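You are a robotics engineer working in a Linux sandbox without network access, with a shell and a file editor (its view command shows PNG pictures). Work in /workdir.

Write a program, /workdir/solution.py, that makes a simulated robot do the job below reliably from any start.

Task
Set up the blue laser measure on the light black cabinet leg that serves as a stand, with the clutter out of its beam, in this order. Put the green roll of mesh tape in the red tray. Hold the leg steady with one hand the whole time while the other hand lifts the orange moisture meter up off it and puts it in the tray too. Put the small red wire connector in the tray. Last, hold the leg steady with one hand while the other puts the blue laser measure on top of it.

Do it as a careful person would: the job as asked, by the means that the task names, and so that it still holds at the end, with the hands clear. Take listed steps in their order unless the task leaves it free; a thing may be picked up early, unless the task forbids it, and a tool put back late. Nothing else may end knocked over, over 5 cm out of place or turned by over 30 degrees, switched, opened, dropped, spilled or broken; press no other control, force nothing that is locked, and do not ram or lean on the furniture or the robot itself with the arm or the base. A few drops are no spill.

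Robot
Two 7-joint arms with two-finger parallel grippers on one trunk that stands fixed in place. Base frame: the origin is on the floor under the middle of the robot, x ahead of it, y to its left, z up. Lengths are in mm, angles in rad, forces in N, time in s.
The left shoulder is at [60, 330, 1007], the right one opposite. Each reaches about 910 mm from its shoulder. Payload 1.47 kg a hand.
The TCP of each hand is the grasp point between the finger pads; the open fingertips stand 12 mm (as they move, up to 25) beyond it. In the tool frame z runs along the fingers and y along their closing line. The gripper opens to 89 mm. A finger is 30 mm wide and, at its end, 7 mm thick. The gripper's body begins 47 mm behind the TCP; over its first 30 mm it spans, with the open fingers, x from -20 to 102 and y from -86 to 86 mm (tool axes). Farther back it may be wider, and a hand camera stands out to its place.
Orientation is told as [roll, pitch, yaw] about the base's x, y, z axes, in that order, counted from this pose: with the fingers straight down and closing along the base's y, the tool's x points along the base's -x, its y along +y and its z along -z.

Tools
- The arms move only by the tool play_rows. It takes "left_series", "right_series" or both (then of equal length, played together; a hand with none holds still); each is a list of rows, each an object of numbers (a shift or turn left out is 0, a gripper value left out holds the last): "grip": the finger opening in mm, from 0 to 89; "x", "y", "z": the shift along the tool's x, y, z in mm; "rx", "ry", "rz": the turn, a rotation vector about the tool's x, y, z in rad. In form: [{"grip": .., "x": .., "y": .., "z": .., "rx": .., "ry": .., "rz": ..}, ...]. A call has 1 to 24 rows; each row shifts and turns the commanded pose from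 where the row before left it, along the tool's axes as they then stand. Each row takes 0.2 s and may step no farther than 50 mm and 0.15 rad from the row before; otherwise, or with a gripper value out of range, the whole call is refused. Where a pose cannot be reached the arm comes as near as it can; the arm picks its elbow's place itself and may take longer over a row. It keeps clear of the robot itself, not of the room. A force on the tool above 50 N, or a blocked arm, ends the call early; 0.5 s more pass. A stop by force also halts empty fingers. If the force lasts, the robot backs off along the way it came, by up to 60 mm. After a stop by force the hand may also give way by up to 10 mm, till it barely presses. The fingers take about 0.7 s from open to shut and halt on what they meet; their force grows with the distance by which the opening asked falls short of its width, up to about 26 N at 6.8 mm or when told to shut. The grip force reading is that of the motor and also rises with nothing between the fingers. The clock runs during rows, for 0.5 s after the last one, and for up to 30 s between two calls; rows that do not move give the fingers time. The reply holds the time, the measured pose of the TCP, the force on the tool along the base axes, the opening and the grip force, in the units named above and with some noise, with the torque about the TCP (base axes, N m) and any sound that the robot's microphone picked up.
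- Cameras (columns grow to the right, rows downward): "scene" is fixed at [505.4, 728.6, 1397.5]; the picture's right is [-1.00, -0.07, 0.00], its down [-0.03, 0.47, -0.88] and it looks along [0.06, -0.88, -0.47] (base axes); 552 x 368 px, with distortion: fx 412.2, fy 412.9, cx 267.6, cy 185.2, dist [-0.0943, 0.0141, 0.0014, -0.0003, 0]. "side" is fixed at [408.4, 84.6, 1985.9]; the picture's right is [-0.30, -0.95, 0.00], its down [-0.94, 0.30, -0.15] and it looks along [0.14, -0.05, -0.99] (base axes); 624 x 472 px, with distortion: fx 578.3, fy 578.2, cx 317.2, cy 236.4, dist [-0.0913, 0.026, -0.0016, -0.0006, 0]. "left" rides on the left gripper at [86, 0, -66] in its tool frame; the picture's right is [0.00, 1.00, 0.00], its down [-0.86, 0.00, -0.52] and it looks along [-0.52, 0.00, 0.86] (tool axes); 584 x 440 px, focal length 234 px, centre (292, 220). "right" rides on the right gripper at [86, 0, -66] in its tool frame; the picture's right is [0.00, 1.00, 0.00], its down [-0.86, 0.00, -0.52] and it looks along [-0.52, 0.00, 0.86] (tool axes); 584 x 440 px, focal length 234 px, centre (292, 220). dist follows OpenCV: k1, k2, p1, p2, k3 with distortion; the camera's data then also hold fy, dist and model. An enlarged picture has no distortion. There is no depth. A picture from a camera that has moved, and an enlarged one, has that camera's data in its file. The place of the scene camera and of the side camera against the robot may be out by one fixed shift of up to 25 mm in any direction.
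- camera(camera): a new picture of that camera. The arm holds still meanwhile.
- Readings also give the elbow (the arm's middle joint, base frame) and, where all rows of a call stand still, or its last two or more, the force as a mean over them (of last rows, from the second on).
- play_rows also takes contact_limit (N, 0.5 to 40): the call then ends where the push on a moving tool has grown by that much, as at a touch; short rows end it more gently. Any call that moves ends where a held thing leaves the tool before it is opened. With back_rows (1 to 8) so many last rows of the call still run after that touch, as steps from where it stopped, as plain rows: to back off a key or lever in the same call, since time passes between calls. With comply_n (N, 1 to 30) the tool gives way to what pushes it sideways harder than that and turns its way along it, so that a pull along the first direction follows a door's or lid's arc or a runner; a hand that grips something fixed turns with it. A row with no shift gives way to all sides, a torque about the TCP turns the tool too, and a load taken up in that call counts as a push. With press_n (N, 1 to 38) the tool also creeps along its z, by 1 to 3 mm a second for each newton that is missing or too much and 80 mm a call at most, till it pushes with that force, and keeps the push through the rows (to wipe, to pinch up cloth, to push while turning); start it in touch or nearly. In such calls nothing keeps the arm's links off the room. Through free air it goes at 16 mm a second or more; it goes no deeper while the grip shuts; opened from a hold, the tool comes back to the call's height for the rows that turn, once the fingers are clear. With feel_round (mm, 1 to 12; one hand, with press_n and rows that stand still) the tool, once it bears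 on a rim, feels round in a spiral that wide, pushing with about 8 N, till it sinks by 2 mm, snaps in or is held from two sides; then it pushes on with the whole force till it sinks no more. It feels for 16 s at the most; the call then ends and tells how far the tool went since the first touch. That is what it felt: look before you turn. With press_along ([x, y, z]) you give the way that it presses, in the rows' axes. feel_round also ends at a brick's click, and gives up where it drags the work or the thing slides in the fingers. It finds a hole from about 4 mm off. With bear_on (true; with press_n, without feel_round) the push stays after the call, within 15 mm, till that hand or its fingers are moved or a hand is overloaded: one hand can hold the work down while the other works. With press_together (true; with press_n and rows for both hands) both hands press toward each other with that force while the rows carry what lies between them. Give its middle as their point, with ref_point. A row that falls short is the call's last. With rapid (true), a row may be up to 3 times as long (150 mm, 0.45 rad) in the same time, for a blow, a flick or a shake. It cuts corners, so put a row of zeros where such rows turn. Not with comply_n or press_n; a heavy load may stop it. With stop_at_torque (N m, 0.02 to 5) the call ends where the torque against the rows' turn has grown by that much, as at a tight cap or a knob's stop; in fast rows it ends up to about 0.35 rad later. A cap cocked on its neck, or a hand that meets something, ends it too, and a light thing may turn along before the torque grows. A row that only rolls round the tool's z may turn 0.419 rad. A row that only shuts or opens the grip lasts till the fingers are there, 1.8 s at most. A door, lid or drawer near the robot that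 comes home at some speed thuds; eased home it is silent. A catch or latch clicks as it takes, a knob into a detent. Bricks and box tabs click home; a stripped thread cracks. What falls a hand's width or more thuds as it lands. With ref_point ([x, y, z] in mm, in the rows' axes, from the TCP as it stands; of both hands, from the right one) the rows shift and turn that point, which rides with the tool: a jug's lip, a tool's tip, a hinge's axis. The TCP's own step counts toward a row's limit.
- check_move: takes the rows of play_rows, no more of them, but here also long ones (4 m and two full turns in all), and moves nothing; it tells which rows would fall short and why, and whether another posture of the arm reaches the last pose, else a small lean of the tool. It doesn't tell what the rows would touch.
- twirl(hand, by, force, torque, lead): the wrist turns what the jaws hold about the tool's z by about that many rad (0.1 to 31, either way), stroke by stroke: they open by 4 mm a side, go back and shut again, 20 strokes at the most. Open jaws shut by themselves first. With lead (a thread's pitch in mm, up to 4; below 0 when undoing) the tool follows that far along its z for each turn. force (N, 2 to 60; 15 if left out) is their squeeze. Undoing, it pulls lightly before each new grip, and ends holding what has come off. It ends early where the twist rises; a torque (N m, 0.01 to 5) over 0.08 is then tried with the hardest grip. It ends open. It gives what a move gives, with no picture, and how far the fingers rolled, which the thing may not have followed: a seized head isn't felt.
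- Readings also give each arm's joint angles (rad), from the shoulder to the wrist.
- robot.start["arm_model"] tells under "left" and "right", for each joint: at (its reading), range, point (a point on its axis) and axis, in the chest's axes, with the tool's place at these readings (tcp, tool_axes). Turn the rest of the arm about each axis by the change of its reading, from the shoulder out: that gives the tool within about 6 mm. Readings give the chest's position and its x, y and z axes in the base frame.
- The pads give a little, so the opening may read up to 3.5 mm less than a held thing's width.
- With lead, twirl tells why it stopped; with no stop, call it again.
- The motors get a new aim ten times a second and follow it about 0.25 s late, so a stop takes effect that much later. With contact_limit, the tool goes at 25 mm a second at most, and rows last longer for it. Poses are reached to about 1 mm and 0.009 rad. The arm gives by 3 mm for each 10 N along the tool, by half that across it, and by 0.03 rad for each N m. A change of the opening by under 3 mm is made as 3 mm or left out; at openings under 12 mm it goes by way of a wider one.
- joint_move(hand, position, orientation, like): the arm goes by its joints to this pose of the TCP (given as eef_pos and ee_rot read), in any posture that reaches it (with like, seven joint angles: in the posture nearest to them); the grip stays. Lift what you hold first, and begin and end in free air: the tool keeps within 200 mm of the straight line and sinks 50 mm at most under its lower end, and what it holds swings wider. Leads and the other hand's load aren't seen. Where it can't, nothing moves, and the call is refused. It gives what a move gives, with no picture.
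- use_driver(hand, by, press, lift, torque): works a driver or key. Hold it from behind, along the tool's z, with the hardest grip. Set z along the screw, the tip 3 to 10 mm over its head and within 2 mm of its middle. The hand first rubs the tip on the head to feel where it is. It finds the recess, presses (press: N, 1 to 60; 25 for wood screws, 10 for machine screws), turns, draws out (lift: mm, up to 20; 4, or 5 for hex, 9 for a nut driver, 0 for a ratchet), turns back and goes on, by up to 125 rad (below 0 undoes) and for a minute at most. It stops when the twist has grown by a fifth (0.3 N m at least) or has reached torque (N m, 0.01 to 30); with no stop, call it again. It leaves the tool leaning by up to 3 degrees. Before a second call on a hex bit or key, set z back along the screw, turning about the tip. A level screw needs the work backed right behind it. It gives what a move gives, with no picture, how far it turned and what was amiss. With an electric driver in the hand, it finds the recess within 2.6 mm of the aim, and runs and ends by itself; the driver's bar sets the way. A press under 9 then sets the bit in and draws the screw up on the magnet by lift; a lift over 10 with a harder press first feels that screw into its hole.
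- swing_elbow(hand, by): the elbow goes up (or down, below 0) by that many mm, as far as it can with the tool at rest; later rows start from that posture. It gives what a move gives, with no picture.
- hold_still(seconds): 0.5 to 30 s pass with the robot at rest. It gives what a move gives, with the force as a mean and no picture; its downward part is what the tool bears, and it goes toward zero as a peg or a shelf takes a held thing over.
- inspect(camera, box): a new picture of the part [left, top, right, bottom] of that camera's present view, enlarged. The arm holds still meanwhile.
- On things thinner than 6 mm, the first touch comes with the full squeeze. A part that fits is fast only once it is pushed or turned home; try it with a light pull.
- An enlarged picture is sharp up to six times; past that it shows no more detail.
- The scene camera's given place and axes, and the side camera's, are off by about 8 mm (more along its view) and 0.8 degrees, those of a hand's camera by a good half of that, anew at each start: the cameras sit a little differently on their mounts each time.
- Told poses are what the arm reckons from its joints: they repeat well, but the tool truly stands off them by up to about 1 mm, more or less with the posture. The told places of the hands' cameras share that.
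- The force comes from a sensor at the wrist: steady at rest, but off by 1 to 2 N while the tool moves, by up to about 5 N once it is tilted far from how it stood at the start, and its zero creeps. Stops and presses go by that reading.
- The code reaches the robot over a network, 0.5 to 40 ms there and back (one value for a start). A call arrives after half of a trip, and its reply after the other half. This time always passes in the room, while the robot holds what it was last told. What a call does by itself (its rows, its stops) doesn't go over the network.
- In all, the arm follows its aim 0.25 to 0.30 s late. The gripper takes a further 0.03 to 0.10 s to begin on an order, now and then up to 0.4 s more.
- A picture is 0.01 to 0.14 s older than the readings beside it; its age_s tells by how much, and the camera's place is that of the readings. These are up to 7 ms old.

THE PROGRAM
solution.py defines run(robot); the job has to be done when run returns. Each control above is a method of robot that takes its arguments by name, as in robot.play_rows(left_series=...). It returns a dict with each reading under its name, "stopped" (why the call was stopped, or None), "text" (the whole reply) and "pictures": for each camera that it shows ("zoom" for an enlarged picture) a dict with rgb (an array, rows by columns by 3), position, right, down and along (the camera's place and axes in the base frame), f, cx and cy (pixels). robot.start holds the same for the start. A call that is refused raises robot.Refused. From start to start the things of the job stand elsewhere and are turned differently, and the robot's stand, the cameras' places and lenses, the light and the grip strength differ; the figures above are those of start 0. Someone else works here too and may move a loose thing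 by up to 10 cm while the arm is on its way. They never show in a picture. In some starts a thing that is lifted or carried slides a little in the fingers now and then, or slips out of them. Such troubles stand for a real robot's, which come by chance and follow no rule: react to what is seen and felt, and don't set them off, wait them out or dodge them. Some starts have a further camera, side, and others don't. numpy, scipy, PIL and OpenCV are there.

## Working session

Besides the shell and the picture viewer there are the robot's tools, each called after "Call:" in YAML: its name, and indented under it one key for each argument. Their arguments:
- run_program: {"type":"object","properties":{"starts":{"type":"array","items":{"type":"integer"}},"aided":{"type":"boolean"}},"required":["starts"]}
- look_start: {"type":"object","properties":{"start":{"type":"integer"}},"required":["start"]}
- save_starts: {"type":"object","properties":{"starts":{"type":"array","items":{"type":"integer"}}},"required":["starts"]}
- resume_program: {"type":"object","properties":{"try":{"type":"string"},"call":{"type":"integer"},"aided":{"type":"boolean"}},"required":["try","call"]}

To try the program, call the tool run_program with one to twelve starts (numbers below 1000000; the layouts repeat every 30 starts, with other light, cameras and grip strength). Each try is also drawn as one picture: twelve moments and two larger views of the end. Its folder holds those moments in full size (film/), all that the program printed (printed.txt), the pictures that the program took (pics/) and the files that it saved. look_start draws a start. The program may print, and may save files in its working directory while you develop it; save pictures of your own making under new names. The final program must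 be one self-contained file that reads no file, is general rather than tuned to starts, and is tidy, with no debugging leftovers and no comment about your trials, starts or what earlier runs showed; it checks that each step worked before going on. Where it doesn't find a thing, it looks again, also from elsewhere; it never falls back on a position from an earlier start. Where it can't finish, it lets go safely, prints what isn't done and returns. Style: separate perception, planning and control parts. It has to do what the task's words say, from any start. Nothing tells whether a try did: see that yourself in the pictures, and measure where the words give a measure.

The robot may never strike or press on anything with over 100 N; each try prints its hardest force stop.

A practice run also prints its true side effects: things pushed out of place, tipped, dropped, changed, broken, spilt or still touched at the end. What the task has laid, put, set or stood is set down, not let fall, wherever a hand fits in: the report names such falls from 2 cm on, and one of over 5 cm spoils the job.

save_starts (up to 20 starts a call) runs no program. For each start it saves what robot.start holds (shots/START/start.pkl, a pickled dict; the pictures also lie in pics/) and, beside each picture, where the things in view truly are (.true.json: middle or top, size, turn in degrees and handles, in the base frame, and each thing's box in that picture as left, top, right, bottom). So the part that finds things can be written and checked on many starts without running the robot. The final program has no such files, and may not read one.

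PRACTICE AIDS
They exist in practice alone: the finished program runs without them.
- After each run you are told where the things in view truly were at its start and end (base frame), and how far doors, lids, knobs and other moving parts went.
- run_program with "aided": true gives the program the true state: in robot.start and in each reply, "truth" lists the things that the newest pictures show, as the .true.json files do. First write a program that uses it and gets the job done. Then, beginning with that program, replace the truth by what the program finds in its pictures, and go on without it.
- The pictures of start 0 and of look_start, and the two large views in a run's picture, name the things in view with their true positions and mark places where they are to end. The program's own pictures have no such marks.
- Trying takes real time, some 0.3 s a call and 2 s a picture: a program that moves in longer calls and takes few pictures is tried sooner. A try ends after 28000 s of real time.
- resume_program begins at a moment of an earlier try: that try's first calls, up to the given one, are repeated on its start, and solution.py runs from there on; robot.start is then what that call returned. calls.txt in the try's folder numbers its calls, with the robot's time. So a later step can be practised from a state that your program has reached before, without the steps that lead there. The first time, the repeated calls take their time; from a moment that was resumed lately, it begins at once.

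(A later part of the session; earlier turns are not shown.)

```bash
cd /workdir && cat src/c_arm.py && sed -n 1,420p src/d_plan.py
```

```text
# ======================================================================================
# Planning
# ======================================================================================

class Arm:
    """Kinematics of one arm; every method works on stacks of joint vectors."""

    LEAST_ELBOW_BEND = 0.66
    LONGEST_STRETCH = 648.0

    def __init__(self, model, chest):
        self.at = np.array(model["at"])
        self.low, self.high = np.array(model["range"]).T + [[0.12], [-0.12]]
        self.low[3] = self.LEAST_ELBOW_BEND
        self.points = carry(chest, np.array(model["point"]))
        self.axes = np.array(model["axis"]) @ chest[:3, :3].T
        self.axes /= length(self.axes)[:, None]
        self.cross = np.cross(np.eye(3), self.axes[:, None])
        axes = Rotation.from_matrix(np.array(model["tool_axes"]).T).as_matrix()
        self.tool_at = chest @ pose_of(model["tcp"], axes)
        self.shoulder = self.points[1]
        self.limbs, self.carriers = self.model_limbs()

    def model_limbs(self):
        """Balls round the limbs at the model's readings, and the link that carries each.

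        The upper arm bows toward the other arm, and the forearm's end away from it.
        """
        mirror = np.sign(self.axes[0, 2])
        upper, forearm = unit(self.points[2] - self.shoulder), self.axes[4]
        forearm = forearm * np.sign(forearm @ (self.points[4] - self.points[3]))
        limbs = [
            (1, self.shoulder, upper, 1, [(0, 105, 56), (70, 115, 50), (130, 105, 52),
                                          (140, 30, 52), (200, 0, 54)]),
            (2, self.points[2], upper, 3, [(-15, 10, 60)]),
            (2, self.points[3], upper, 3, [(0, 35, 54), (0, -45, 54)]),
            (3, self.points[4], forearm, 3, [(-310, -45, 48), (-295, 0, 52), (-250, 0, 50)]),
            (4, self.points[4], forearm, 5, [(-205, 0, 48), (-160, -25, 46), (-110, -62, 38),
                                             (-55, -78, 36), (0, 22, 54), (0, -60, 52),
                                             (0, 0, 54)])]
        rows = [(*(origin + along * way + mirror * aside * self.axes[joint]), radius, link)
                for link, origin, way, joint, members in limbs for along, aside, radius in members]
        return np.array(rows)[:, :4], np.array(rows)[:, 4].astype(int)

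    def links(self, joints):
        """How each link has moved from the model's readings: (n, 7, 4, 4)."""
        angles = (joints - self.at)[..., None, None]
        spins = (np.eye(3) + np.sin(angles) * self.cross
                 + (1 - np.cos(angles)) * (self.cross @ self.cross))
        moves = np.zeros(joints.shape + (4, 4))
        moves[..., :3, :3], moves[..., 3, 3] = spins, 1
        moves[..., :3, 3] = self.points - np.einsum("njab,jb->nja", spins, self.points)
        for joint in range(1, 7):
            moves[:, joint] = moves[:, joint - 1] @ moves[:, joint]
        return moves

    @staticmethod
    def moved(moves, points):
        """Each point taken along by its own link."""
        return np.einsum("njab,jb->nja", moves[..., :3, :3], points) + moves[..., :3, 3]

    def tool(self, joints):
        tools = self.links(np.atleast_2d(joints))[:, 6] @ self.tool_at
        return tools if joints.ndim == 2 else tools[0]

    def solve(self, targets, joints, rounds=25):
        """Joint vectors near the given ones that reach the targets, and which of them do."""
        joints = np.array(joints, float)
        for remaining in range(rounds, -1, -1):
            moves = self.links(joints)
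            tools = moves[:, 6] @ self.tool_at
            spin = Rotation.from_matrix(targets[:, :3, :3] @ tools[:, :3, :3].transpose(0, 2, 1))
            error = np.c_[(targets - tools)[:, :3, 3] / 400, spin.as_rotvec()]
            size = length(error)
            if not remaining or size.max() < 5e-4:
                break
            axes = np.einsum("njab,jb->nja", moves[..., :3, :3], self.axes)
            sweep = np.cross(axes, tools[:, None, :3, 3] - self.moved(moves, self.points)) / 400
            slopes = np.concatenate([sweep, axes], axis=2)
            normal = slopes.transpose(0, 2, 1) @ slopes + np.eye(6) * 4e-4
            error *= np.minimum(1, 0.5 / (size + 1e-9))[:, None]
            step = (slopes @ np.linalg.solve(normal, error[..., None]))[..., 0]
            step /= np.maximum(1, np.abs(step).max(axis=1, keepdims=True) / 0.5)
            joints = np.clip(joints + step, np.minimum(self.low, joints),
                             np.maximum(self.high, joints))
        return joints, size < 2.5e-3

    def stretch(self, targets):
        """How far from the shoulder the forearm has to end for these tool poses."""
        wrists = targets[..., :3, 3] - 247 * targets[..., :3, 2] - self.shoulder
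        along = np.sum(wrists * targets[..., :3, 2], axis=-1)
        across = np.sqrt(np.maximum(np.sum(wrists ** 2, axis=-1) - along ** 2, 0))
        return np.hypot(along, across - 76)

    def in_range(self, targets):
        return self.stretch(targets) < self.LONGEST_STRETCH

    def reach(self, targets, lean=0.0):
        """Joint vectors for the targets with the elbow up, or leaning to a side."""
        wrists = targets[:, :3, 3] - 230 * targets[:, :3, 2] - self.shoulder
        stretch = np.clip((length(wrists) - 250) / 450, 0, 1)
        joints = np.zeros((len(targets), 7))
        joints[:, 0] = heading(wrists) * np.sign(self.axes[0, 2]) - lean * (1 - stretch)
        joints[:, 1], joints[:, 2] = -0.3 + 1.4 * stretch, lean
        joints[:, 3], joints[:, 5] = 2.3 - 1.4 * stretch, 1.1
        rest = self.tool(joints)
        facing = np.einsum("nab,na->nb", rest[:, :3, :3], targets[:, :3, 0])
        roll = heading(facing) * np.sign(self.axes[6] @ self.tool_at[:3, 2])
        joints[:, 6] = np.clip(roll, self.low[6], self.high[6])
        return self.solve(targets, joints)

    def follow(self, joints, poses):
        """The joints along a row of tool poses, or None where the arm can't follow."""
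        path = []
        for pose in poses:
            step, reached = self.solve(pose[None], joints[None], rounds=8)
            if not reached[0] or np.abs(step[0] - joints).max() > 0.7:
                return None
            joints = step[0]
            path.append(joints)

    def balls(self, joints):
        """Balls round the upper arm, the forearm and the wrist: (n, count, 4)."""
        moves = self.links(joints)[:, self.carriers]
        middles = self.moved(moves, self.limbs[:, :3])
        return np.concatenate([middles, np.tile(self.limbs[:, 3:], (len(joints), 1, 1))], axis=2)

    def column(self):
        return balls(self.shoulder + corners((0,), (0,), (-240, -160, -80, 0)), 72)

    def strain(self, joints):
        """A cost for postures near joint limits, a stretched elbow or a straight wrist."""
        room = np.minimum(joints - self.low, self.high - joints)
        return (np.sum(np.maximum(0, 1 - room / 0.35) ** 2, axis=1)
                + 0.05 * np.sum(joints[:, (2, 4, 6)] ** 2, axis=1)
                + 0.3 * np.maximum(0, 1 - np.abs(joints[:, 5]) / 0.4))


# Clearances are measured up to this much; hands keep this much more from each other.
AMPLE = 25.0
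BETWEEN_ARMS = 6.0
CLUTTER_HEIGHT = 10.0
HEADROOM = 8.0
BERTH = 6.0


class Room:
    """What is known to stand where: bench, things, flat clutter, arms' joints and openings.

    headroom is kept free under what hangs overhead, and berth round what could be toppled;
    mishaps counts the grasps that went wrong.
    """

    def __init__(self, arms):
        self.arms = arms
        self.bench = None
        self.clutter = None
        self.poses = {}
        self.stances = {}
        self.headroom = self.berth = 0.0
        self.mishaps = Counter()

    def imagined(self, poses=(), stances=()):
        """A copy in which arms or things stand elsewhere (things also nowhere, with None)."""
        room = copy.copy(self)
        room.poses = {thing: pose for thing, pose in {**self.poses, **dict(poses)}.items()
                      if pose is not None}
        room.stances = {**self.stances, **dict(stances)}
        return room

    def wary(self):
        """A copy with margins to spare."""
        room = self.imagined()
        room.headroom, room.berth = HEADROOM, BERTH
        return room

    def steadied(self):
        """A copy in which the leg is held and can't be toppled."""
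        room = self.imagined()
        room.berth = 0.0
        return room

    def body(self, hand, model=hand_bulk):
        """Balls round an arm and its hand as they stand."""
        arm, (joints, gap) = self.arms[hand], self.stances[hand]
        return np.vstack([arm.balls(joints[None])[0], placed(arm.tool(joints), model(round(gap)))])

    def over_bench(self, points, margin=0.0):
        local = carry(invert(self.bench), points)
        return np.maximum(from_span(local[..., 0], FIXTURES["bench"][0]),
                          from_span(local[..., 1], FIXTURES["bench"][1])) < -margin

    def from_fixtures(self, groups):
        """For each group of balls, its distance from the fixed parts of the workplace."""
        local = np.concatenate([carry(invert(self.bench), groups[..., :3]), groups[..., 3:]], -1)
        low, high = bounds(local)
        least = np.full(len(groups), AMPLE)
        for box in np.array(list(FIXTURES.values()), float):
            box[2, 0] -= self.headroom
            near = np.all((low < box[:, 1] + AMPLE) & (high > box[:, 0] - AMPLE), axis=1)
            if near.any():
                distances = (from_box(local[near], *box) - local[near, :, 3]).min(axis=1)
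                least[near] = np.minimum(least[near], distances)
        return least

    def from_things(self, groups):
        """For each group of balls, its distance from the things."""
        least = np.full(groups.shape[:2], AMPLE)
        spans = list(zip(*bounds(groups.reshape(-1, 4))))
        for thing, pose in self.poses.items():
            if from_box(pose[:3, 3], *spans) > thing.radius + AMPLE:
                continue
            near = length(groups[..., :3] - pose[:3, 3]) - groups[..., 3] < thing.radius + AMPLE
            close = groups[near]
            if len(close):
                distances = thing.distance(carry(invert(pose), close[:, :3])) - close[:, 3]
                berth = self.berth if pose[2, 3] > BENCH_TOP + 45 else 0.0
                least[near] = np.minimum(least[near], distances - berth)
        above = groups[..., 2] - groups[..., 3] - BENCH_TOP - CLUTTER_HEIGHT
        low = above < AMPLE
        if self.clutter is not None and low.any():
            beside = self.clutter.query(groups[low][:, :2], distance_upper_bound=100)[0]
            beside -= groups[low][:, 3] + 3
            least[low] = np.minimum(least[low], np.maximum(beside, above[low]))
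        return least.min(axis=1)


def from_balls(groups, others, farthest=60.0):
    """For each ball of an array, its distance from the nearest of some others, up to a limit."""
    flat = groups.reshape(-1, 4)
    spans = np.full(len(flat), farthest)
    low, high = bounds(flat)
    others = others[from_box(others, *zip(low, high)) - others[:, 3] < farthest]
    if len(others):
        near = from_box(flat, *zip(*bounds(others))) - flat[:, 3] < farthest
        gaps = (cdist(others[:, :3], flat[near, :3]) - others[:, 3:]).min(axis=0) - flat[near, 3]
        spans[near] = np.minimum(gaps, farthest)
    return spans.reshape(groups.shape[:-1])


def tight(clearance, wanted):
    """A cost that is 0 with the wanted clearance and 1 with none."""
    return np.maximum(0, 1 - clearance / wanted) ** 2


def eased(clearances, poses):
    """Clearances along a way, with what is lacking at its start forgiven for the first 60 mm."""
    covered = np.r_[0, np.cumsum(apart(poses[1:], poses[:-1])[0])]
    return clearances + max(0, 1.5 - clearances[0]) * np.clip(2 - covered / 30, 0, 1)


def cheapest(options):
    return min(filter(None, options), key=lambda option: option.cost, default=None)


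def by_cost(options):
    return sorted(options, key=lambda option: option.cost)


class Workspace:
    """The room as one arm meets it, with the other arm standing in it."""

    def __init__(self, room, hand):
        self.room, self.hand, self.arm = room, hand, room.arms[hand]
        self.joints, self.gap = room.stances[hand]
        column = room.arms[other(hand)].column()
        self.coarse = np.vstack([column, room.body(other(hand))])
        self.fine = np.vstack([column, room.body(other(hand), hand_balls)])

    def imagined(self, poses):
        return Workspace(self.room.imagined(poses), self.hand)

    def inward(self, point):
        """The level direction from a point toward the shoulder."""
        return unit((self.arm.shoulder - point) * [1, 1, 0])

    def from_other_arm(self, groups):
        least = from_balls(groups, self.coarse)
        close = least < AMPLE
        if close.any():
            least[close] = from_balls(groups[close], self.fine)
        return least.min(axis=1) - BETWEEN_ARMS

    def from_all(self, groups):
        return np.minimum.reduce([self.room.from_fixtures(groups), self.room.from_things(groups),
                                  self.from_other_arm(groups)])

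    def load_clearance(self, thing, poses):
        return self.from_all(placed(poses, balls(thing.skin)))

    def hand_clearance(self, tools, gap):
        """How far the hand keeps from everything; the detailed model is used only where needed."""
        least = self.from_all(placed(tools, hand_bulk(round(gap))))
        doubtful = np.flatnonzero(least < 16)
        for stride in (11, 1) if len(doubtful) > 30 else (1,):
            if len(doubtful):
                detail = hand_balls(round(gap))[::stride]
                least[doubtful] = self.from_all(placed(tools[doubtful], detail))
                doubtful = doubtful[least[doubtful] > -1]
        return least

    def arm_clearance(self, joints, gap):
        """How far the arm keeps from everything, and its hand from its own upper arm."""
        limbs = self.arm.balls(joints)
        hand = placed(self.arm.tool(joints), hand_bulk(round(gap)))
        tip = np.concatenate([limbs[:, -2:], hand], axis=1)
        spans = length(tip[:, :, None, :3] - limbs[:, None, :5, :3])
        upper = (spans - tip[:, :, None, 3] - limbs[:, None, :5, 3]).min(axis=(1, 2))
        return np.minimum.reduce([self.from_all(limbs) - 4, upper - 10,
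                                  from_balls(tip, self.arm.column()).min(axis=1) - 10])

    def clearance(self, joints, gap):
        return np.minimum(self.hand_clearance(self.arm.tool(joints), gap),
                          self.arm_clearance(joints, gap))

    def postures(self, tools, gap, leans=(0.0,)):
        """For each tool pose the best joint vector and its cost, which is inf if there is none."""
        best, costs = np.zeros((len(tools), 7)), np.full(len(tools), np.inf)
        near = np.flatnonzero(self.arm.in_range(tools))
        for lean in leans if len(near) else ():
            joints, reached = self.arm.reach(tools[near], lean)
            if reached.any():
                index, joints = near[reached], joints[reached]
                clearance = self.arm_clearance(joints, gap)
                cost = self.arm.strain(joints) + tight(clearance, 20) + 0.1 * abs(lean)
                better = (clearance > 1) & (cost < costs[index])
                best[index[better]], costs[index[better]] = joints[better], cost[better]
        return best, costs

    def sweep(self, joints, waypoints, gap):
        """Follow straight ways through the waypoints in thought; None if the arm can't.

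        The result has the joints and the tool poses on the way, and the least clearance.
        """
        poses = subdivided([self.arm.tool(joints)] + waypoints, 30, 0.15)
        if not self.arm.in_range(poses[1:]).all():
            return None
        tools = subdivided([poses[0]] + waypoints, 8, 0.06)
        clearance = eased(self.hand_clearance(tools, gap), tools).min()
        path = self.arm.follow(joints, poses) if clearance > 0 else None
        if path is None:
            return None
        clearance = min(clearance, eased(self.arm_clearance(path, gap), poses).min())
        return SimpleNamespace(path=path, tools=tools, waypoints=waypoints, clearance=clearance)


# ---- Ways of an empty hand -----------------------------------------------------------

def home_joints(arm, hand):
    """The arm drawn in and turned to its own side."""
    side = turn(z=0.9 if hand == "left" else -0.9)
    return arm.reach((shift(*arm.shoulder) @ side @ aimed((260, 0, 50), 0))[None])[0][0]


@functools.lru_cache(maxsize=None)
def transit_joints(arm):
    """Compact postures all round the shoulder, which serve as stops on a way."""
    forms = ((230, 50, 0), (300, 25, 0.15), (400, 50, 0.6), (520, 65, 0.95))
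    tools = [shift(*arm.shoulder) @ turn(z=azimuth) @ aimed((radius, 0, height), 0, tilt)
             for azimuth in np.arange(-1.5, 1.6, 0.3) for radius, height, tilt in forms]
    joints, reached = arm.reach(np.array(tools))
    return joints[reached]


def plan_travel(space, start, end, gap):
    """Joint vectors that lead an empty hand from start to end through free air, or None."""
    arm = space.arm
    ends = np.array([start, end])
    tools = arm.tool(ends)
    slack = np.minimum(space.clearance(ends, gap) - 1.5, 12)

    def free(a, b):
        line = np.linspace(a, b, int(np.abs(b - a).max() / 0.035) + 2)
        places = arm.tool(line)[:, :3, 3]
        needed = np.minimum(12, (slack + 0.08 * length(places[:, None] - tools[:, :3, 3])).min(1))
        straight = np.linspace(places[0], places[-1], len(line))
        return (length(places - straight).max() < 170
                and places[:, 2].min() > min(places[0, 2], places[-1, 2]) - 35
                and np.all(space.clearance(line, gap) > needed))

    if free(start, end):
        return [end]
    shares = (0.25, 0.5, 0.75)
    wishes = [(blend(*tools, share), (0, 60), (0, 60), shares) for share in shares]
    wishes += [(tools[k], (0, 80, 180), (-30, 0, 50, 110), (k, 0.25 + 0.5 * k)) for k in (0, 1)]
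    wishes += [(tools[k] @ shift(z=-way), (0,), (0,), (k,)) for k in (0, 1) for way in (60, 130)]
    goals, seeds = map(np.array, zip(*[
        (shift(*(way * space.inward(tool[:3, 3]) + rise * UP)) @ tool,
         start + share * (end - start))
        for tool, *spans in wishes for way, rise, share in itertools.product(*spans)]))
    solved, reached = arm.solve(goals, seeds)
    stops = np.vstack([transit_joints(arm), solved[reached]])
    stops = np.vstack([ends, stops[space.clearance(stops, gap) > 12]])
    spans = length((stops[:, None] - stops) * [1, 1, 0.7, 0.7, 0.4, 0.5, 0.2]) ** 1.3 + 0.4
    checked = set()
    for _ in range(600):
        total, before = dijkstra(spans, indices=1, return_predecessors=True)
        if not np.isfinite(total[0]):
            break
        route = [0]
        while route[-1] != 1:
            route.append(before[route[-1]])
        for a, b in zip(route, route[1:]):
            if (a, b) not in checked and not free(stops[a], stops[b]):
                spans[a, b] = spans[b, a] = 0
                break
            checked.add((a, b))
        else:
            return list(stops[route[1:]])
    return None


def ways_out(tool, distance):
    """Lists of waypoints by which a hand may leave a place."""
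    back = -tool[:3, 2]
    level = unit((back if abs(back[2]) < 0.99 else -tool[:3, 0]) * [1, 1, 0])
    ways = [[distance * back], [30 * UP, 30 * UP + (distance - 30) * back],
            [0.5 * distance * back, 0.5 * distance * (back + level)],
            [45 * UP, 45 * UP + (distance - 45) * level],
            [distance * (0.95 * level + 0.3 * UP)], [distance * level],
            [distance * (0.85 * back + 0.3 * UP)], [45 * back, 45 * back + 40 * UP],
            [0.6 * distance * back]]
    return [[shift(*step) @ tool for step in way] for way in ways]


def plan_way_out(space, joints, gap, distance):
    """The roomiest way of an empty hand back out of where it is; None if none is free."""
    found = []
    for rank, way in enumerate(ways_out(space.arm.tool(joints), distance)):
        result = space.sweep(joints, way, gap)
        if result is not None and result.clearance > 0.5:
            end = space.clearance(result.path[-1:], gap)[0]
            result.cost = 0.05 * rank + 0.5 * tight(result.clearance, 6) + tight(end, 15)
            found.append(result)
            if cheapest(found).cost < 0.05 * (rank + 3):
                break
    return cheapest(found)


def plan_escape(space, trail):
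    """Of the trail by which a hand came and its ways out, the least crowded one."""
    tool = space.arm.tool(space.joints)

    def crowding(way):
        tools = subdivided([tool] + way, 8, 0.06)
        path = space.arm.follow(space.joints, tools)
        if path is None:
            return np.inf
        return np.sum(tight(space.hand_clearance(tools, space.gap), 6)
                      + 10 * tight(space.arm_clearance(path, space.gap), 4))

    return min([trail] * bool(trail) + ways_out(tool, 60) + ways_out(tool, 30), key=crowding)


def plan_way_in(space, joints, gap, distance):
    """A way out, taken in reverse, whose outer end the arm can get to from where it stands.

    Where there is room, that end lies higher than the things, in case one of them is moved.
    """
    way = plan_way_out(space, joints, gap, distance)
    if way is None:
        return None
    rise = LEG_TOP - bounds(placed(way.waypoints[-1], hand_balls(round(gap))))[0][2]
    higher = rise > 25 and space.sweep(
        joints, way.waypoints + [shift(z=rise) @ way.waypoints[-1]], gap)
    if higher and higher.clearance > way.clearance - 0.5:
        higher.cost = way.cost
        if plan_travel(space, space.joints, higher.path[-1], gap):
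            return higher
    return way if plan_travel(space, space.joints, way.path[-1], gap) else None


def plan_views(space, point, slant):
    """Joint vectors from which the hand's camera has a point in clear view, best first.

    The camera looks straight down, or slanting by about the given angle.
    """
    radial = heading(point - space.arm.shoulder)
    sight = HAND_CAMERA[:3, :3] @ [0, -0.12, 1.0]
    sides, tilts, distances = corners(np.radians([0, -30, 30, -60, 60, -90, 90]),
                                      np.radians([20, 35, 50, 65]), (230, 300, 380)).T
    offsets = -HAND_CAMERA[:3, 3] - distances[:, None] * sight
    tools = np.array([aimed(point, radial + side, tilt) @ shift(*offset)
                      for side, tilt, offset in zip(sides, tilts, offsets)])
    joints, strain = space.postures(tools, OPEN)
    costs = strain + 0.1 * np.abs(sides) + (tilts - 0.5 - slant) ** 2 + distances / 300
    usable = np.isfinite(strain) & (space.hand_clearance(tools, OPEN) > 15)
    return by_cost(SimpleNamespace(joints=joints[k], azimuth=radial + sides[k], cost=costs[k])
                   for k in np.flatnonzero(usable))


# ---- Grasps --------------------------------------------------------------------------

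def pad_points(gap):
    return corners(np.linspace(-13.5, 13.5, 10), (0,), fingertip(gap) - 2 - np.arange(1.5, 39, 3))


def pinch(tilt, depth, width):
    """The tool pose whose pads reach this deep below the origin, centred on it.

    Also gives how far the sunk part of the pads spreads to either side.
    """
    pad = carry(aimed((0, 0, 0), 0, tilt), pad_points(width))
    level = pad[:, 2].min() - 1.5 + depth
    sunk = pad[pad[:, 2] < level, 0]
    middle, spread = (sunk.max() + sunk.min()) / 2, np.ptp(sunk) / 2 + 1.5
    return aimed((-middle, 0, -level), 0, tilt), spread


def grasp_of(kind, tool, held, width, cost):
    """Grasps of one kind hold a thing alike; held is its pose in the tool frame."""
    return SimpleNamespace(kind=kind, tool=tool, held=held, width=round(width), cost=cost)


def device_grasps(thing, pose):
    """Pinches across a device that spare its keys, from above or slanting along it.

    A skew one turns the device square as it closes.
    """
    attitude = np.round(resting_attitude(thing, pose))
    _, width, height = np.abs(attitude[:3, :3] @ thing.size)
    jaws = corners(np.linspace(-18, 18, 7), (-width / 2 - 3, width / 2 + 3),
                   fingertip(width) + np.arange(3, -45, -6))
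    for end, tilt, back, deep in itertools.product(
            (0, np.pi), np.radians([0, 12, 24, 34, 43, 52, 60]), (-22, 0, 14, 28, 40, 50), (0, 1)):
        seat = invert(attitude) @ turn(z=end) @ shift(-back, 0, height / 2)
        grip, _ = pinch(tilt, 24 if deep else 17 + 3 * (tilt > 0.5), width)
        pad = carry(seat @ grip, pad_points(width))
        touching = np.all(np.abs(pad) < thing.size / 2 - 3, axis=1)
        if touching.sum() >= 20 and thing.distance(carry(seat @ grip, jaws)).min() > 2.5:
            cost = 0.3 * tilt ** 2 + (pad[touching, 0].mean() / 55) ** 2 + 18 / touching.sum()
            for skew in (0, -0.25, 0.25) if back > 20 else (0,):
                yield grasp_of((end, tilt, back, deep), pose @ seat @ turn(z=skew) @ grip,
                               invert(seat @ grip), width, cost + 5 * abs(skew))


def tape_grasps(thing, pose):
    """Pinches of the roll's wall, with one finger in the hole."""
    inner, outer = TAPE_RADII
    for side, tilt, depth in itertools.product(
            (-1, 1), np.radians([0, 12, 24, 32, 40, 52]), (22, 30, 38)):
        grip, spread = pinch(tilt, depth, 45)
        if spread < 25:
            wall = np.sqrt(inner ** 2 - spread ** 2)
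            grip = shift(0, side * (outer + wall) / 2, thing.size[2] / 2) @ grip
            for azimuth in np.radians(np.arange(0, 360, 15)):
                yield grasp_of((side, tilt, depth), pose @ turn(z=azimuth) @ grip, invert(grip),
                               outer - wall, 1.8 * tilt + 1.5 * tilt ** 2 + 15 / depth)


def connector_grasps(thing, pose):
    """Pinches across the connector, upright or lying."""
    lying = abs(pose[2, 2]) < 0.7
    azimuths = (heading(pose[:, 2]) + np.radians([-20, 0, 20, 160, 180, 200]) if lying
                else np.radians(np.arange(0, 360, 20)))
    top = thing.size[0 if lying else 2] / 2
```

Call:
run_program:
  starts: [150,151,152,153,154,155,156,157,158,159,160,161]

```text
start 150: the program ran to its end; ended at 347 s after 186 calls; force stops 0; side effects: none; picture: runs/037_start150/film.png
truly, at the start (base frame, mm): mesh tape middle [691.0, -322.0, 915.0], turned -83.0 degrees; punch list tray top [529.0, -105.0, 894.0], turned -45.0 degrees; cabinet leg middle [706.0, 72.0, 940.0], turned -135.0 degrees; moisture meter middle [700.0, 67.0, 1004.0], turned -135.0 degrees; wire connector middle [601.0, 47.0, 903.0], turned 110.0 degrees; laser measure middle [735.0, 214.0, 905.0], turned -9.0 degrees; punch list tray middle [529.0, -105.0, 920.0], turned -45.0 degrees
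truly, at the end (base frame, mm): mesh tape middle [555.0, -140.0, 919.0], turned -71.0 degrees; cabinet leg middle [704.0, 70.0, 940.0], turned -136.0 degrees; moisture meter middle [473.0, -48.0, 908.0], turned -127.0 degrees; wire connector middle [556.0, -136.0, 907.0], turned 138.0 degrees; laser measure middle [703.0, 70.0, 1005.0], turned -100.0 degrees
truly, parts that move: moisture meter power switch turns from 0 (shut) to 50 (open) degrees: -0 at the start, -0 to -0 on the way, -0 at the end; laser measure power switch turns from 0 (shut) to 50 (open) degrees: 0 at the start, 0 to 0 on the way, -0 at the end; laser measure measure key slides from 0 (shut) to 4 (open) mm: -0 at the start, -0 to -0 on the way, -0 at the end
All four steps are done.

start 151: the program ran to its end; ended at 341 s after 210 calls; force stops 0; side effects: none; picture: runs/037_start151/film.png
truly, at the start (base frame, mm): mesh tape middle [634.0, -329.0, 915.0], turned -119.0 degrees; punch list tray top [436.0, -82.0, 894.0], turned -45.0 degrees; cabinet leg middle [612.0, 95.0, 940.0], turned -135.0 degrees; moisture meter middle [607.0, 90.0, 1004.0], turned -135.0 degrees; wire connector middle [593.0, 20.0, 903.0], turned 94.0 degrees; laser measure middle [918.0, 336.0, 905.0], turned 121.0 degrees; punch list tray middle [436.0, -82.0, 920.0], turned -45.0 degrees; moisture meter power switch middle [648.0, 130.0, 1025.0], turned to -0.0 degrees (shut 0.0, open 50.0)
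truly, at the end (base frame, mm): mesh tape middle [408.0, -47.0, 919.0], turned -83.0 degrees; cabinet leg middle [661.0, 27.0, 940.0], turned -135.0 degrees; moisture meter middle [485.0, -134.0, 908.0], turned -135.0 degrees; wire connector middle [406.0, -46.0, 907.0], turned 95.0 degrees; laser measure middle [661.0, 24.0, 1005.0], turned 180.0 degrees
truly, parts that move: moisture meter power switch turns from 0 (shut) to 50 (open) degrees: -0 at the start, -0 to -0 on the way, -0 at the end; laser measure measure key slides from 0 (shut) to 4 (open) mm: -0 at the start, -0 to -0 on the way, -0 at the end; laser measure power switch turns from 0 (shut) to 50 (open) degrees: 0 at the start, 0 to 0 on the way, -0 at the end
Trying again to put the laser measure on the cabinet leg: the cabinet leg is not where it was
Trying again to put the laser measure on the cabinet leg: the laser measure slipped out of the fingers
All four steps are done.

start 152: the program ran to its end; ended at 323 s after 181 calls; force stops 0; side effects: none; picture: runs/037_start152/film.png
truly, at the start (base frame, mm): mesh tape middle [659.0, -287.0, 915.0], turned 67.0 degrees; punch list tray top [450.0, -97.0, 894.0], turned -45.0 degrees; cabinet leg middle [627.0, 80.0, 940.0], turned -135.0 degrees; moisture meter middle [622.0, 75.0, 1004.0], turned -135.0 degrees; wire connector middle [713.0, 37.0, 903.0], turned -157.0 degrees; laser measure middle [695.0, 231.0, 905.0], turned -87.0 degrees; moisture meter power switch middle [663.0, 116.0, 1025.0], turned to -0.0 degrees (shut 0.0, open 50.0)
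truly, at the end (base frame, mm): mesh tape middle [478.0, -132.0, 919.0], turned 92.0 degrees; punch list tray top [450.0, -97.0, 894.0], turned -45.0 degrees; cabinet leg middle [628.0, 79.0, 940.0], turned -136.0 degrees; moisture meter middle [392.0, -40.0, 908.0], turned -127.0 degrees; wire connector middle [480.0, -140.0, 907.0], turned 177.0 degrees; laser measure middle [629.0, 81.0, 1005.0], turned 60.0 degrees
truly, parts that move: moisture meter power switch turns from 0 (shut) to 50 (open) degrees: -0 at the start, -0 to -0 on the way, -0 at the end; laser measure measure key slides from 0 (shut) to 4 (open) mm: -0 at the start, -0 to -0 on the way, -0 at the end; laser measure power switch turns from 0 (shut) to 50 (open) degrees: 0 at the start, 0 to 0 on the way, -0 at the end
Trying again to put the laser measure on the cabinet leg: the laser measure slipped out of the fingers
All four steps are done.

start 153: the program ran to its end; ended at 309 s after 178 calls; force stops 0; side effects: none; picture: runs/037_start153/film.png
truly, at the start (base frame, mm): mesh tape middle [682.0, -296.0, 915.0], turned 103.0 degrees; punch list tray top [446.0, -44.0, 894.0], turned 147.0 degrees; cabinet leg middle [622.0, 156.0, 940.0], turned -135.0 degrees; moisture meter middle [616.0, 151.0, 1004.0], turned -135.0 degrees; wire connector middle [542.0, 91.0, 903.0], turned 169.0 degrees; laser measure middle [836.0, 328.0, 905.0], turned -74.0 degrees; moisture meter power switch middle [657.0, 192.0, 1025.0], turned to -0.0 degrees (shut 0.0, open 50.0)
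truly, at the end (base frame, mm): mesh tape middle [412.0, -15.0, 919.0], turned -161.0 degrees; punch list tray top [446.0, -44.0, 894.0], turned 147.0 degrees; cabinet leg middle [622.0, 157.0, 940.0], turned -135.0 degrees; moisture meter middle [510.0, -87.0, 908.0], turned -131.0 degrees; wire connector middle [413.0, -15.0, 907.0], turned 176.0 degrees; laser measure middle [623.0, 156.0, 1005.0], turned -110.0 degrees
truly, parts that move: moisture meter power switch turns from 0 (shut) to 50 (open) degrees: -0 at the start, -0 to -0 on the way, -0 at the end; laser measure measure key slides from 0 (shut) to 4 (open) mm: -0 at the start, -0 to -0 on the way, -0 at the end; laser measure power switch turns from 0 (shut) to 50 (open) degrees: 0 at the start, 0 to 0 on the way, -0 at the end
All four steps are done.

start 154: the program ran to its end; ended at 394 s after 222 calls; force stops 0; side effects: none; picture: runs/037_start154/film.png
truly, at the start (base frame, mm): mesh tape middle [636.0, -308.0, 915.0], turned 47.0 degrees; punch list tray top [420.0, -202.0, 894.0], turned -40.0 degrees; cabinet leg middle [668.0, -32.0, 940.0], turned -135.0 degrees; moisture meter middle [663.0, -37.0, 1004.0], turned -135.0 degrees; wire connector middle [782.0, 4.0, 903.0], turned -91.0 degrees; laser measure middle [931.0, 97.0, 905.0], turned -131.0 degrees; punch list tray middle [420.0, -202.0, 920.0], turned -40.0 degrees; moisture meter power switch middle [704.0, 4.0, 1025.0], turned to -0.0 degrees (shut 0.0, open 50.0)
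truly, at the end (base frame, mm): mesh tape middle [383.0, -177.0, 919.0], turned -14.0 degrees; cabinet leg middle [669.0, -32.0, 940.0], turned -136.0 degrees; moisture meter middle [481.0, -253.0, 908.0], turned -138.0 degrees; wire connector middle [385.0, -178.0, 907.0], turned -40.0 degrees; laser measure middle [669.0, -32.0, 1005.0], turned -180.0 degrees; punch list tray middle [420.0, -202.0, 920.0], turned -40.0 degrees
truly, parts that move: moisture meter power switch turns from 0 (shut) to 50 (open) degrees: -0 at the start, -0 to -0 on the way, -0 at the end; laser measure measure key slides from 0 (shut) to 4 (open) mm: -0 at the start, -0 to -0 on the way, -0 at the end; laser measure power switch turns from 0 (shut) to 50 (open) degrees: 0 at the start, 0 to 0 on the way, -0 at the end
Trying again to put the mesh tape in the red tray: the mesh tape slipped out of the fingers
Trying again to put the laser measure on the cabinet leg: the laser measure is not where it was
All four steps are done.

start 155: the program ran to its end; ended at 285 s after 170 calls; force stops 0; side effects: none; picture: runs/037_start155/film.png
truly, at the start (base frame, mm): mesh tape middle [750.0, -293.0, 915.0], turned 40.0 degrees; punch list tray top [454.0, -75.0, 894.0], turned -43.0 degrees; cabinet leg middle [699.0, 79.0, 940.0], turned -135.0 degrees; moisture meter middle [694.0, 73.0, 1004.0], turned -135.0 degrees; wire connector middle [637.0, -145.0, 903.0], turned 50.0 degrees; laser measure middle [723.0, 218.0, 905.0], turned -3.0 degrees; punch list tray middle [454.0, -75.0, 920.0], turned -43.0 degrees; moisture meter power switch middle [735.0, 114.0, 1025.0], turned to -0.0 degrees (shut 0.0, open 50.0); laser measure power switch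 middle [674.0, 220.0, 927.0], turned to 0.0 degrees (shut 0.0, open 50.0); laser measure measure key middle [706.0, 219.0, 924.0], slid to -0.0 (shut 0.0, open 4.0)
truly, at the end (base frame, mm): mesh tape middle [417.0, -48.0, 919.0], turned 70.0 degrees; cabinet leg middle [699.0, 80.0, 940.0], turned -144.0 degrees; moisture meter middle [508.0, -126.0, 908.0], turned -133.0 degrees; wire connector middle [416.0, -48.0, 907.0], turned 78.0 degrees; laser measure middle [699.0, 77.0, 1005.0], turned 7.0 degrees
truly, parts that move: moisture meter power switch turns from 0 (shut) to 50 (open) degrees: -0 at the start, -0 to -0 on the way, -0 at the end; laser measure power switch turns from 0 (shut) to 50 (open) degrees: 0 at the start, 0 to 0 on the way, -0 at the end; laser measure measure key slides from 0 (shut) to 4 (open) mm: -0 at the start, -0 to -0 on the way, -0 at the end
Trying again to put the mesh tape in the red tray: the mesh tape is not where it was
All four steps are done.

start 156: the program ran to its end; ended at 304 s after 180 calls; force stops 0; side effects: none; picture: runs/037_start156/film.png
truly, at the start (base frame, mm): mesh tape middle [639.0, -326.0, 915.0], turned -60.0 degrees; punch list tray top [441.0, -88.0, 894.0], turned -45.0 degrees; cabinet leg middle [618.0, 89.0, 940.0], turned -135.0 degrees; moisture meter middle [613.0, 84.0, 1004.0], turned -135.0 degrees; wire connector middle [651.0, -54.0, 903.0], turned 46.0 degrees; laser measure middle [783.0, 282.0, 905.0], turned -2.0 degrees; punch list tray middle [441.0, -88.0, 920.0], turned -45.0 degrees; moisture meter power switch middle [653.0, 125.0, 1025.0], turned to -0.0 degrees (shut 0.0, open 50.0)
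truly, at the end (base frame, mm): mesh tape middle [413.0, -53.0, 919.0], turned -67.0 degrees; cabinet leg middle [618.0, 88.0, 940.0], turned -135.0 degrees; moisture meter middle [491.0, -148.0, 908.0], turned -143.0 degrees; wire connector middle [411.0, -54.0, 907.0], turned 36.0 degrees; laser measure middle [620.0, 87.0, 1005.0], turned 50.0 degrees
truly, parts that move: moisture meter power switch turns from 0 (shut) to 50 (open) degrees: -0 at the start, -0 to -0 on the way, -0 at the end; laser measure power switch turns from 0 (shut) to 50 (open) degrees: 0 at the start, 0 to 0 on the way, -0 at the end; laser measure measure key slides from 0 (shut) to 4 (open) mm: -0 at the start, -0 to -0 on the way, -0 at the end
Trying again to put the laser measure on the cabinet leg: the laser measure slipped out of the fingers
All four steps are done.

start 157: the program ran to its end; ended at 375 s after 211 calls; force stops 0; side effects: none; picture: runs/037_start157/film.png
truly, at the start (base frame, mm): mesh tape middle [700.0, -366.0, 915.0], turned 177.0 degrees; punch list tray top [487.0, -134.0, 894.0], turned -45.0 degrees; cabinet leg middle [664.0, 43.0, 940.0], turned -135.0 degrees; moisture meter middle [659.0, 38.0, 1004.0], turned -135.0 degrees; wire connector middle [550.0, 6.0, 903.0], turned -112.0 degrees; laser measure middle [926.0, 299.0, 905.0], turned -76.0 degrees
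truly, at the end (base frame, mm): mesh tape middle [458.0, -99.0, 919.0], turned -121.0 degrees; punch list tray top [487.0, -134.0, 894.0], turned -45.0 degrees; cabinet leg middle [665.0, 43.0, 940.0], turned -135.0 degrees; moisture meter middle [541.0, -189.0, 908.0], turned -143.0 degrees; wire connector middle [463.0, -97.0, 907.0], turned -138.0 degrees; laser measure middle [664.0, 43.0, 1005.0], turned 170.0 degrees
truly, parts that move: moisture meter power switch turns from 0 (shut) to 50 (open) degrees: -0 at the start, -0 to -0 on the way, -0 at the end; laser measure measure key slides from 0 (shut) to 4 (open) mm: -0 at the start, -0 to -0 on the way, -0 at the end; laser measure power switch turns from 0 (shut) to 50 (open) degrees: 0 at the start, 0 to 0 on the way, -0 at the end
Trying again to put the laser measure on the cabinet leg: the laser measure is not where it was
All four steps are done.

start 158: the program ran to its end; ended at 319 s after 183 calls; force stops 0; side effects: none; picture: runs/037_start158/film.png
truly, at the start (base frame, mm): mesh tape middle [670.0, -272.0, 915.0], turned -14.0 degrees; punch list tray top [499.0, -38.0, 894.0], turned -141.0 degrees; cabinet leg middle [648.0, 130.0, 940.0], turned -135.0 degrees; moisture meter middle [643.0, 124.0, 1004.0], turned -135.0 degrees; wire connector middle [732.0, 53.0, 903.0], turned 23.0 degrees; laser measure middle [894.0, 198.0, 905.0], turned -156.0 degrees; punch list tray middle [499.0, -38.0, 920.0], turned -141.0 degrees; moisture meter power switch middle [684.0, 165.0, 1025.0], turned to -0.0 degrees (shut 0.0, open 50.0)
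truly, at the end (base frame, mm): mesh tape middle [468.0, -72.0, 919.0], turned 35.0 degrees; punch list tray top [499.0, -38.0, 894.0], turned -141.0 degrees; cabinet leg middle [648.0, 129.0, 940.0], turned -135.0 degrees; moisture meter middle [552.0, 15.0, 908.0], turned 137.0 degrees; wire connector middle [466.0, -70.0, 907.0], turned 19.0 degrees; laser measure middle [651.0, 128.0, 1005.0], turned -140.0 degrees
truly, parts that move: moisture meter power switch turns from 0 (shut) to 50 (open) degrees: -0 at the start, -0 to -0 on the way, -0 at the end; laser measure measure key slides from 0 (shut) to 4 (open) mm: -0 at the start, -0 to -0 on the way, -0 at the end; laser measure power switch turns from 0 (shut) to 50 (open) degrees: 0 at the start, 0 to 0 on the way, -0 at the end
All four steps are done.

start 159: the program ran to its end; ended at 237 s after 164 calls; force stops 0; side effects: none; picture: runs/037_start159/film.png
truly, at the start (base frame, mm): mesh tape middle [666.0, -288.0, 915.0], turned -48.0 degrees; punch list tray top [443.0, -89.0, 894.0], turned -45.0 degrees; cabinet leg middle [619.0, 88.0, 940.0], turned -135.0 degrees; moisture meter middle [614.0, 83.0, 1004.0], turned -135.0 degrees; wire connector middle [571.0, -49.0, 903.0], turned -135.0 degrees; laser measure middle [875.0, 270.0, 905.0], turned -159.0 degrees; punch list tray middle [443.0, -89.0, 920.0], turned -45.0 degrees; moisture meter power switch middle [655.0, 123.0, 1025.0], turned to -0.0 degrees (shut 0.0, open 50.0)
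truly, at the end (base frame, mm): mesh tape middle [413.0, -53.0, 919.0], turned -41.0 degrees; punch list tray top [443.0, -89.0, 894.0], turned -45.0 degrees; cabinet leg middle [620.0, 87.0, 940.0], turned -133.0 degrees; moisture meter middle [495.0, -144.0, 908.0], turned -143.0 degrees; wire connector middle [412.0, -51.0, 907.0], turned -92.0 degrees; laser measure middle [619.0, 87.0, 1005.0], turned -159.0 degrees
truly, parts that move: moisture meter power switch turns from 0 (shut) to 50 (open) degrees: -0 at the start, -0 to -0 on the way, -0 at the end; laser measure measure key slides from 0 (shut) to 4 (open) mm: -0 at the start, -0 to -0 on the way, -0 at the end; laser measure power switch turns from 0 (shut) to 50 (open) degrees: 0 at the start, 0 to 0 on the way, -0 at the end
All four steps are done.

start 160: the program ran to its end; ended at 307 s after 184 calls; force stops 0; side effects: none; picture: runs/037_start160/film.png
truly, at the start (base frame, mm): mesh tape middle [677.0, -316.0, 915.0], turned -106.0 degrees; punch list tray top [513.0, -88.0, 894.0], turned -45.0 degrees; cabinet leg middle [689.0, 89.0, 940.0], turned -135.0 degrees; moisture meter middle [684.0, 83.0, 1004.0], turned -135.0 degrees; wire connector middle [670.0, -39.0, 903.0], turned 175.0 degrees; laser measure middle [899.0, 226.0, 905.0], turned -123.0 degrees; punch list tray middle [513.0, -88.0, 920.0], turned -45.0 degrees
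truly, at the end (base frame, mm): mesh tape middle [485.0, -53.0, 919.0], turned -103.0 degrees; punch list tray top [513.0, -88.0, 894.0], turned -45.0 degrees; cabinet leg middle [690.0, 88.0, 940.0], turned -136.0 degrees; moisture meter middle [561.0, -148.0, 908.0], turned -143.0 degrees; wire connector middle [485.0, -52.0, 907.0], turned -172.0 degrees; laser measure middle [690.0, 89.0, 1005.0], turned -130.0 degrees
truly, parts that move: moisture meter power switch turns from 0 (shut) to 50 (open) degrees: -0 at the start, -0 to -0 on the way, -0 at the end; laser measure measure key slides from 0 (shut) to 4 (open) mm: -0 at the start, -0 to -0 on the way, -0 at the end; laser measure power switch turns from 0 (shut) to 50 (open) degrees: 0 at the start, 0 to 0 on the way, -0 at the end
All four steps are done.

start 161: the program ran to its end; ended at 261 s after 162 calls; force stops 0; side effects: none; picture: runs/037_start161/film.png
truly, at the start (base frame, mm): mesh tape middle [626.0, -228.0, 915.0], turned -29.0 degrees; punch list tray top [401.0, -83.0, 894.0], turned -135.0 degrees; cabinet leg middle [670.0, 37.0, 940.0], turned -135.0 degrees; moisture meter middle [665.0, 31.0, 1004.0], turned -135.0 degrees; wire connector middle [613.0, 141.0, 903.0], turned 160.0 degrees; laser measure middle [832.0, 235.0, 905.0], turned -143.0 degrees; punch list tray middle [401.0, -83.0, 920.0], turned -135.0 degrees; moisture meter power switch middle [706.0, 72.0, 1025.0], turned to -0.0 degrees (shut 0.0, open 50.0)
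truly, at the end (base frame, mm): mesh tape middle [365.0, -111.0, 919.0], turned 7.0 degrees; punch list tray top [401.0, -83.0, 894.0], turned -135.0 degrees; cabinet leg middle [669.0, 37.0, 940.0], turned -135.0 degrees; moisture meter middle [454.0, -27.0, 908.0], turned 142.0 degrees; wire connector middle [366.0, -109.0, 907.0], turned 85.0 degrees; laser measure middle [670.0, 36.0, 1005.0], turned 170.0 degrees
truly, parts that move: moisture meter power switch turns from 0 (shut) to 50 (open) degrees: -0 at the start, -0 to -0 on the way, -0 at the end; laser measure measure key slides from 0 (shut) to 4 (open) mm: -0 at the start, -0 to -0 on the way, -0 at the end; laser measure power switch turns from 0 (shut) to 50 (open) degrees: 0 at the start, 0 to 0 on the way, -0 at the end
All four steps are done.
```

View /workdir/runs/037_start151/film.png

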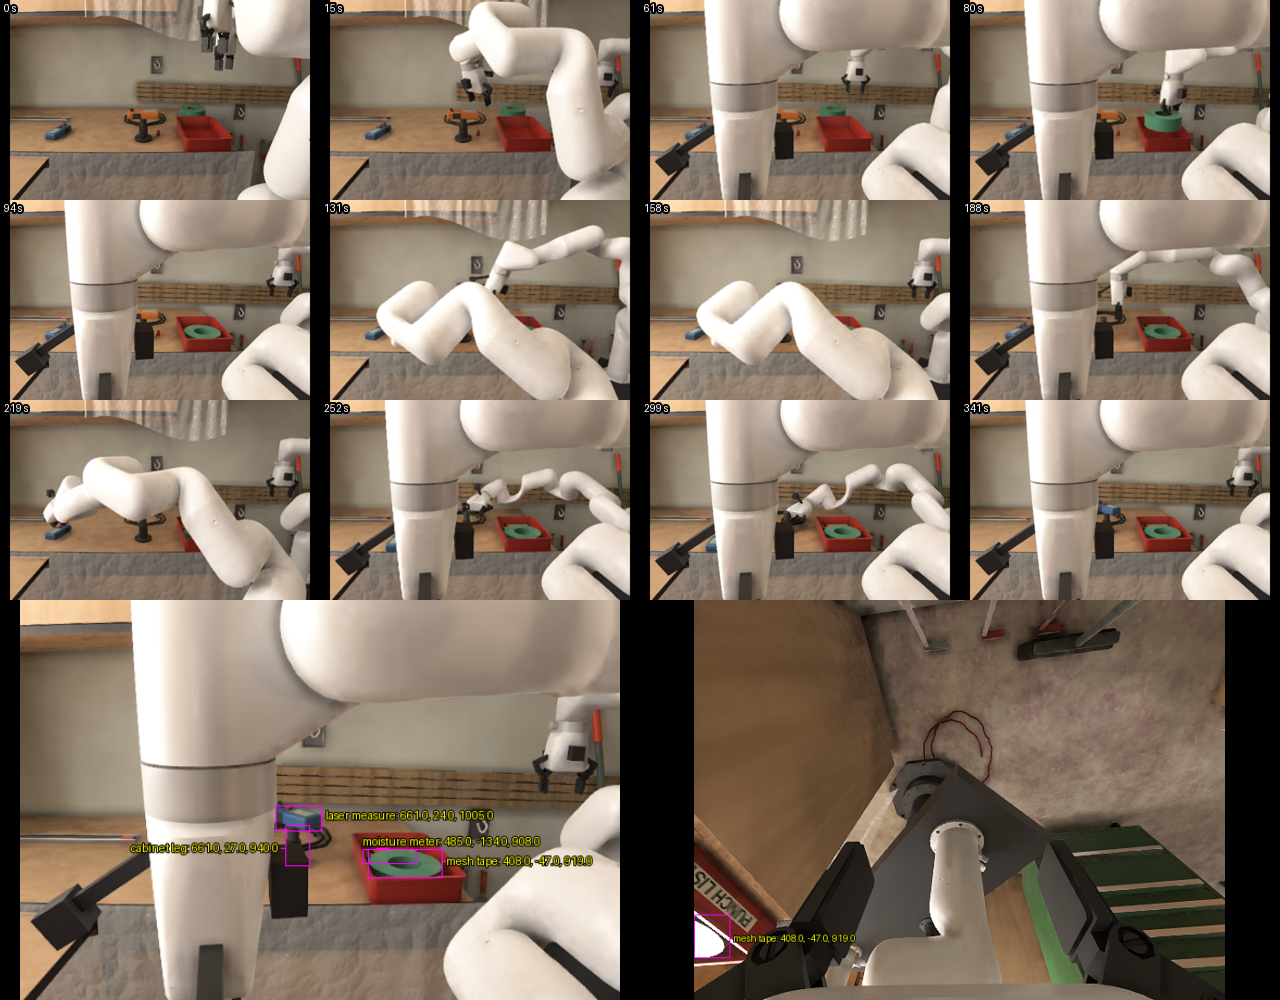

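View /workdir/runs/037_start154/film.png

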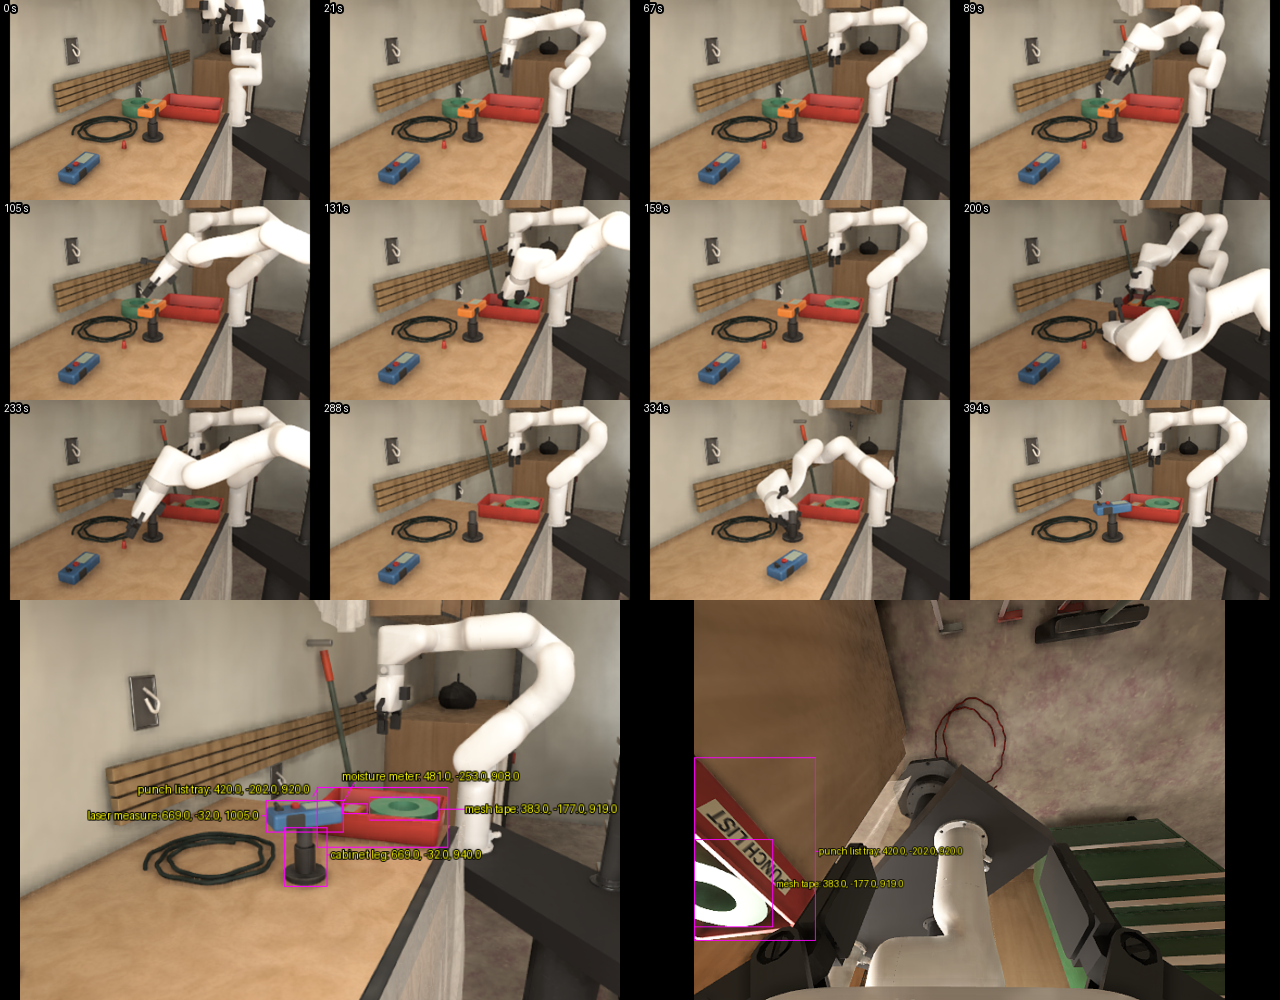

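```bash
cd /workdir; cp solution.py final_v1.py; ls runs/037_start151 runs/037_start151/film; ls runs/037_start151/pics | wc -l; sed -n 1,5p runs/037_start151/calls.txt | cut -c1-250; grep -n -i "stop\|left the\|thud" runs/037_start151/calls.txt | cut -c1-250 | head -20
```

```text
runs/037_start151:
calls.txt
film
film.png
pics
printed.txt
solution.py

runs/037_start151/film:
00_0s.png
01_15s.png
02_61s.png
03_80s.png
04_94s.png
05_131s.png
06_158s.png
07_188s.png
08_219s.png
09_252s.png
10_299s.png
11_341s.png
158
1 4.4 s joint_move
2 5.5 s joint_move
3 9.0 s joint_move
4 9.0 s camera
5 9.1 s camera
```

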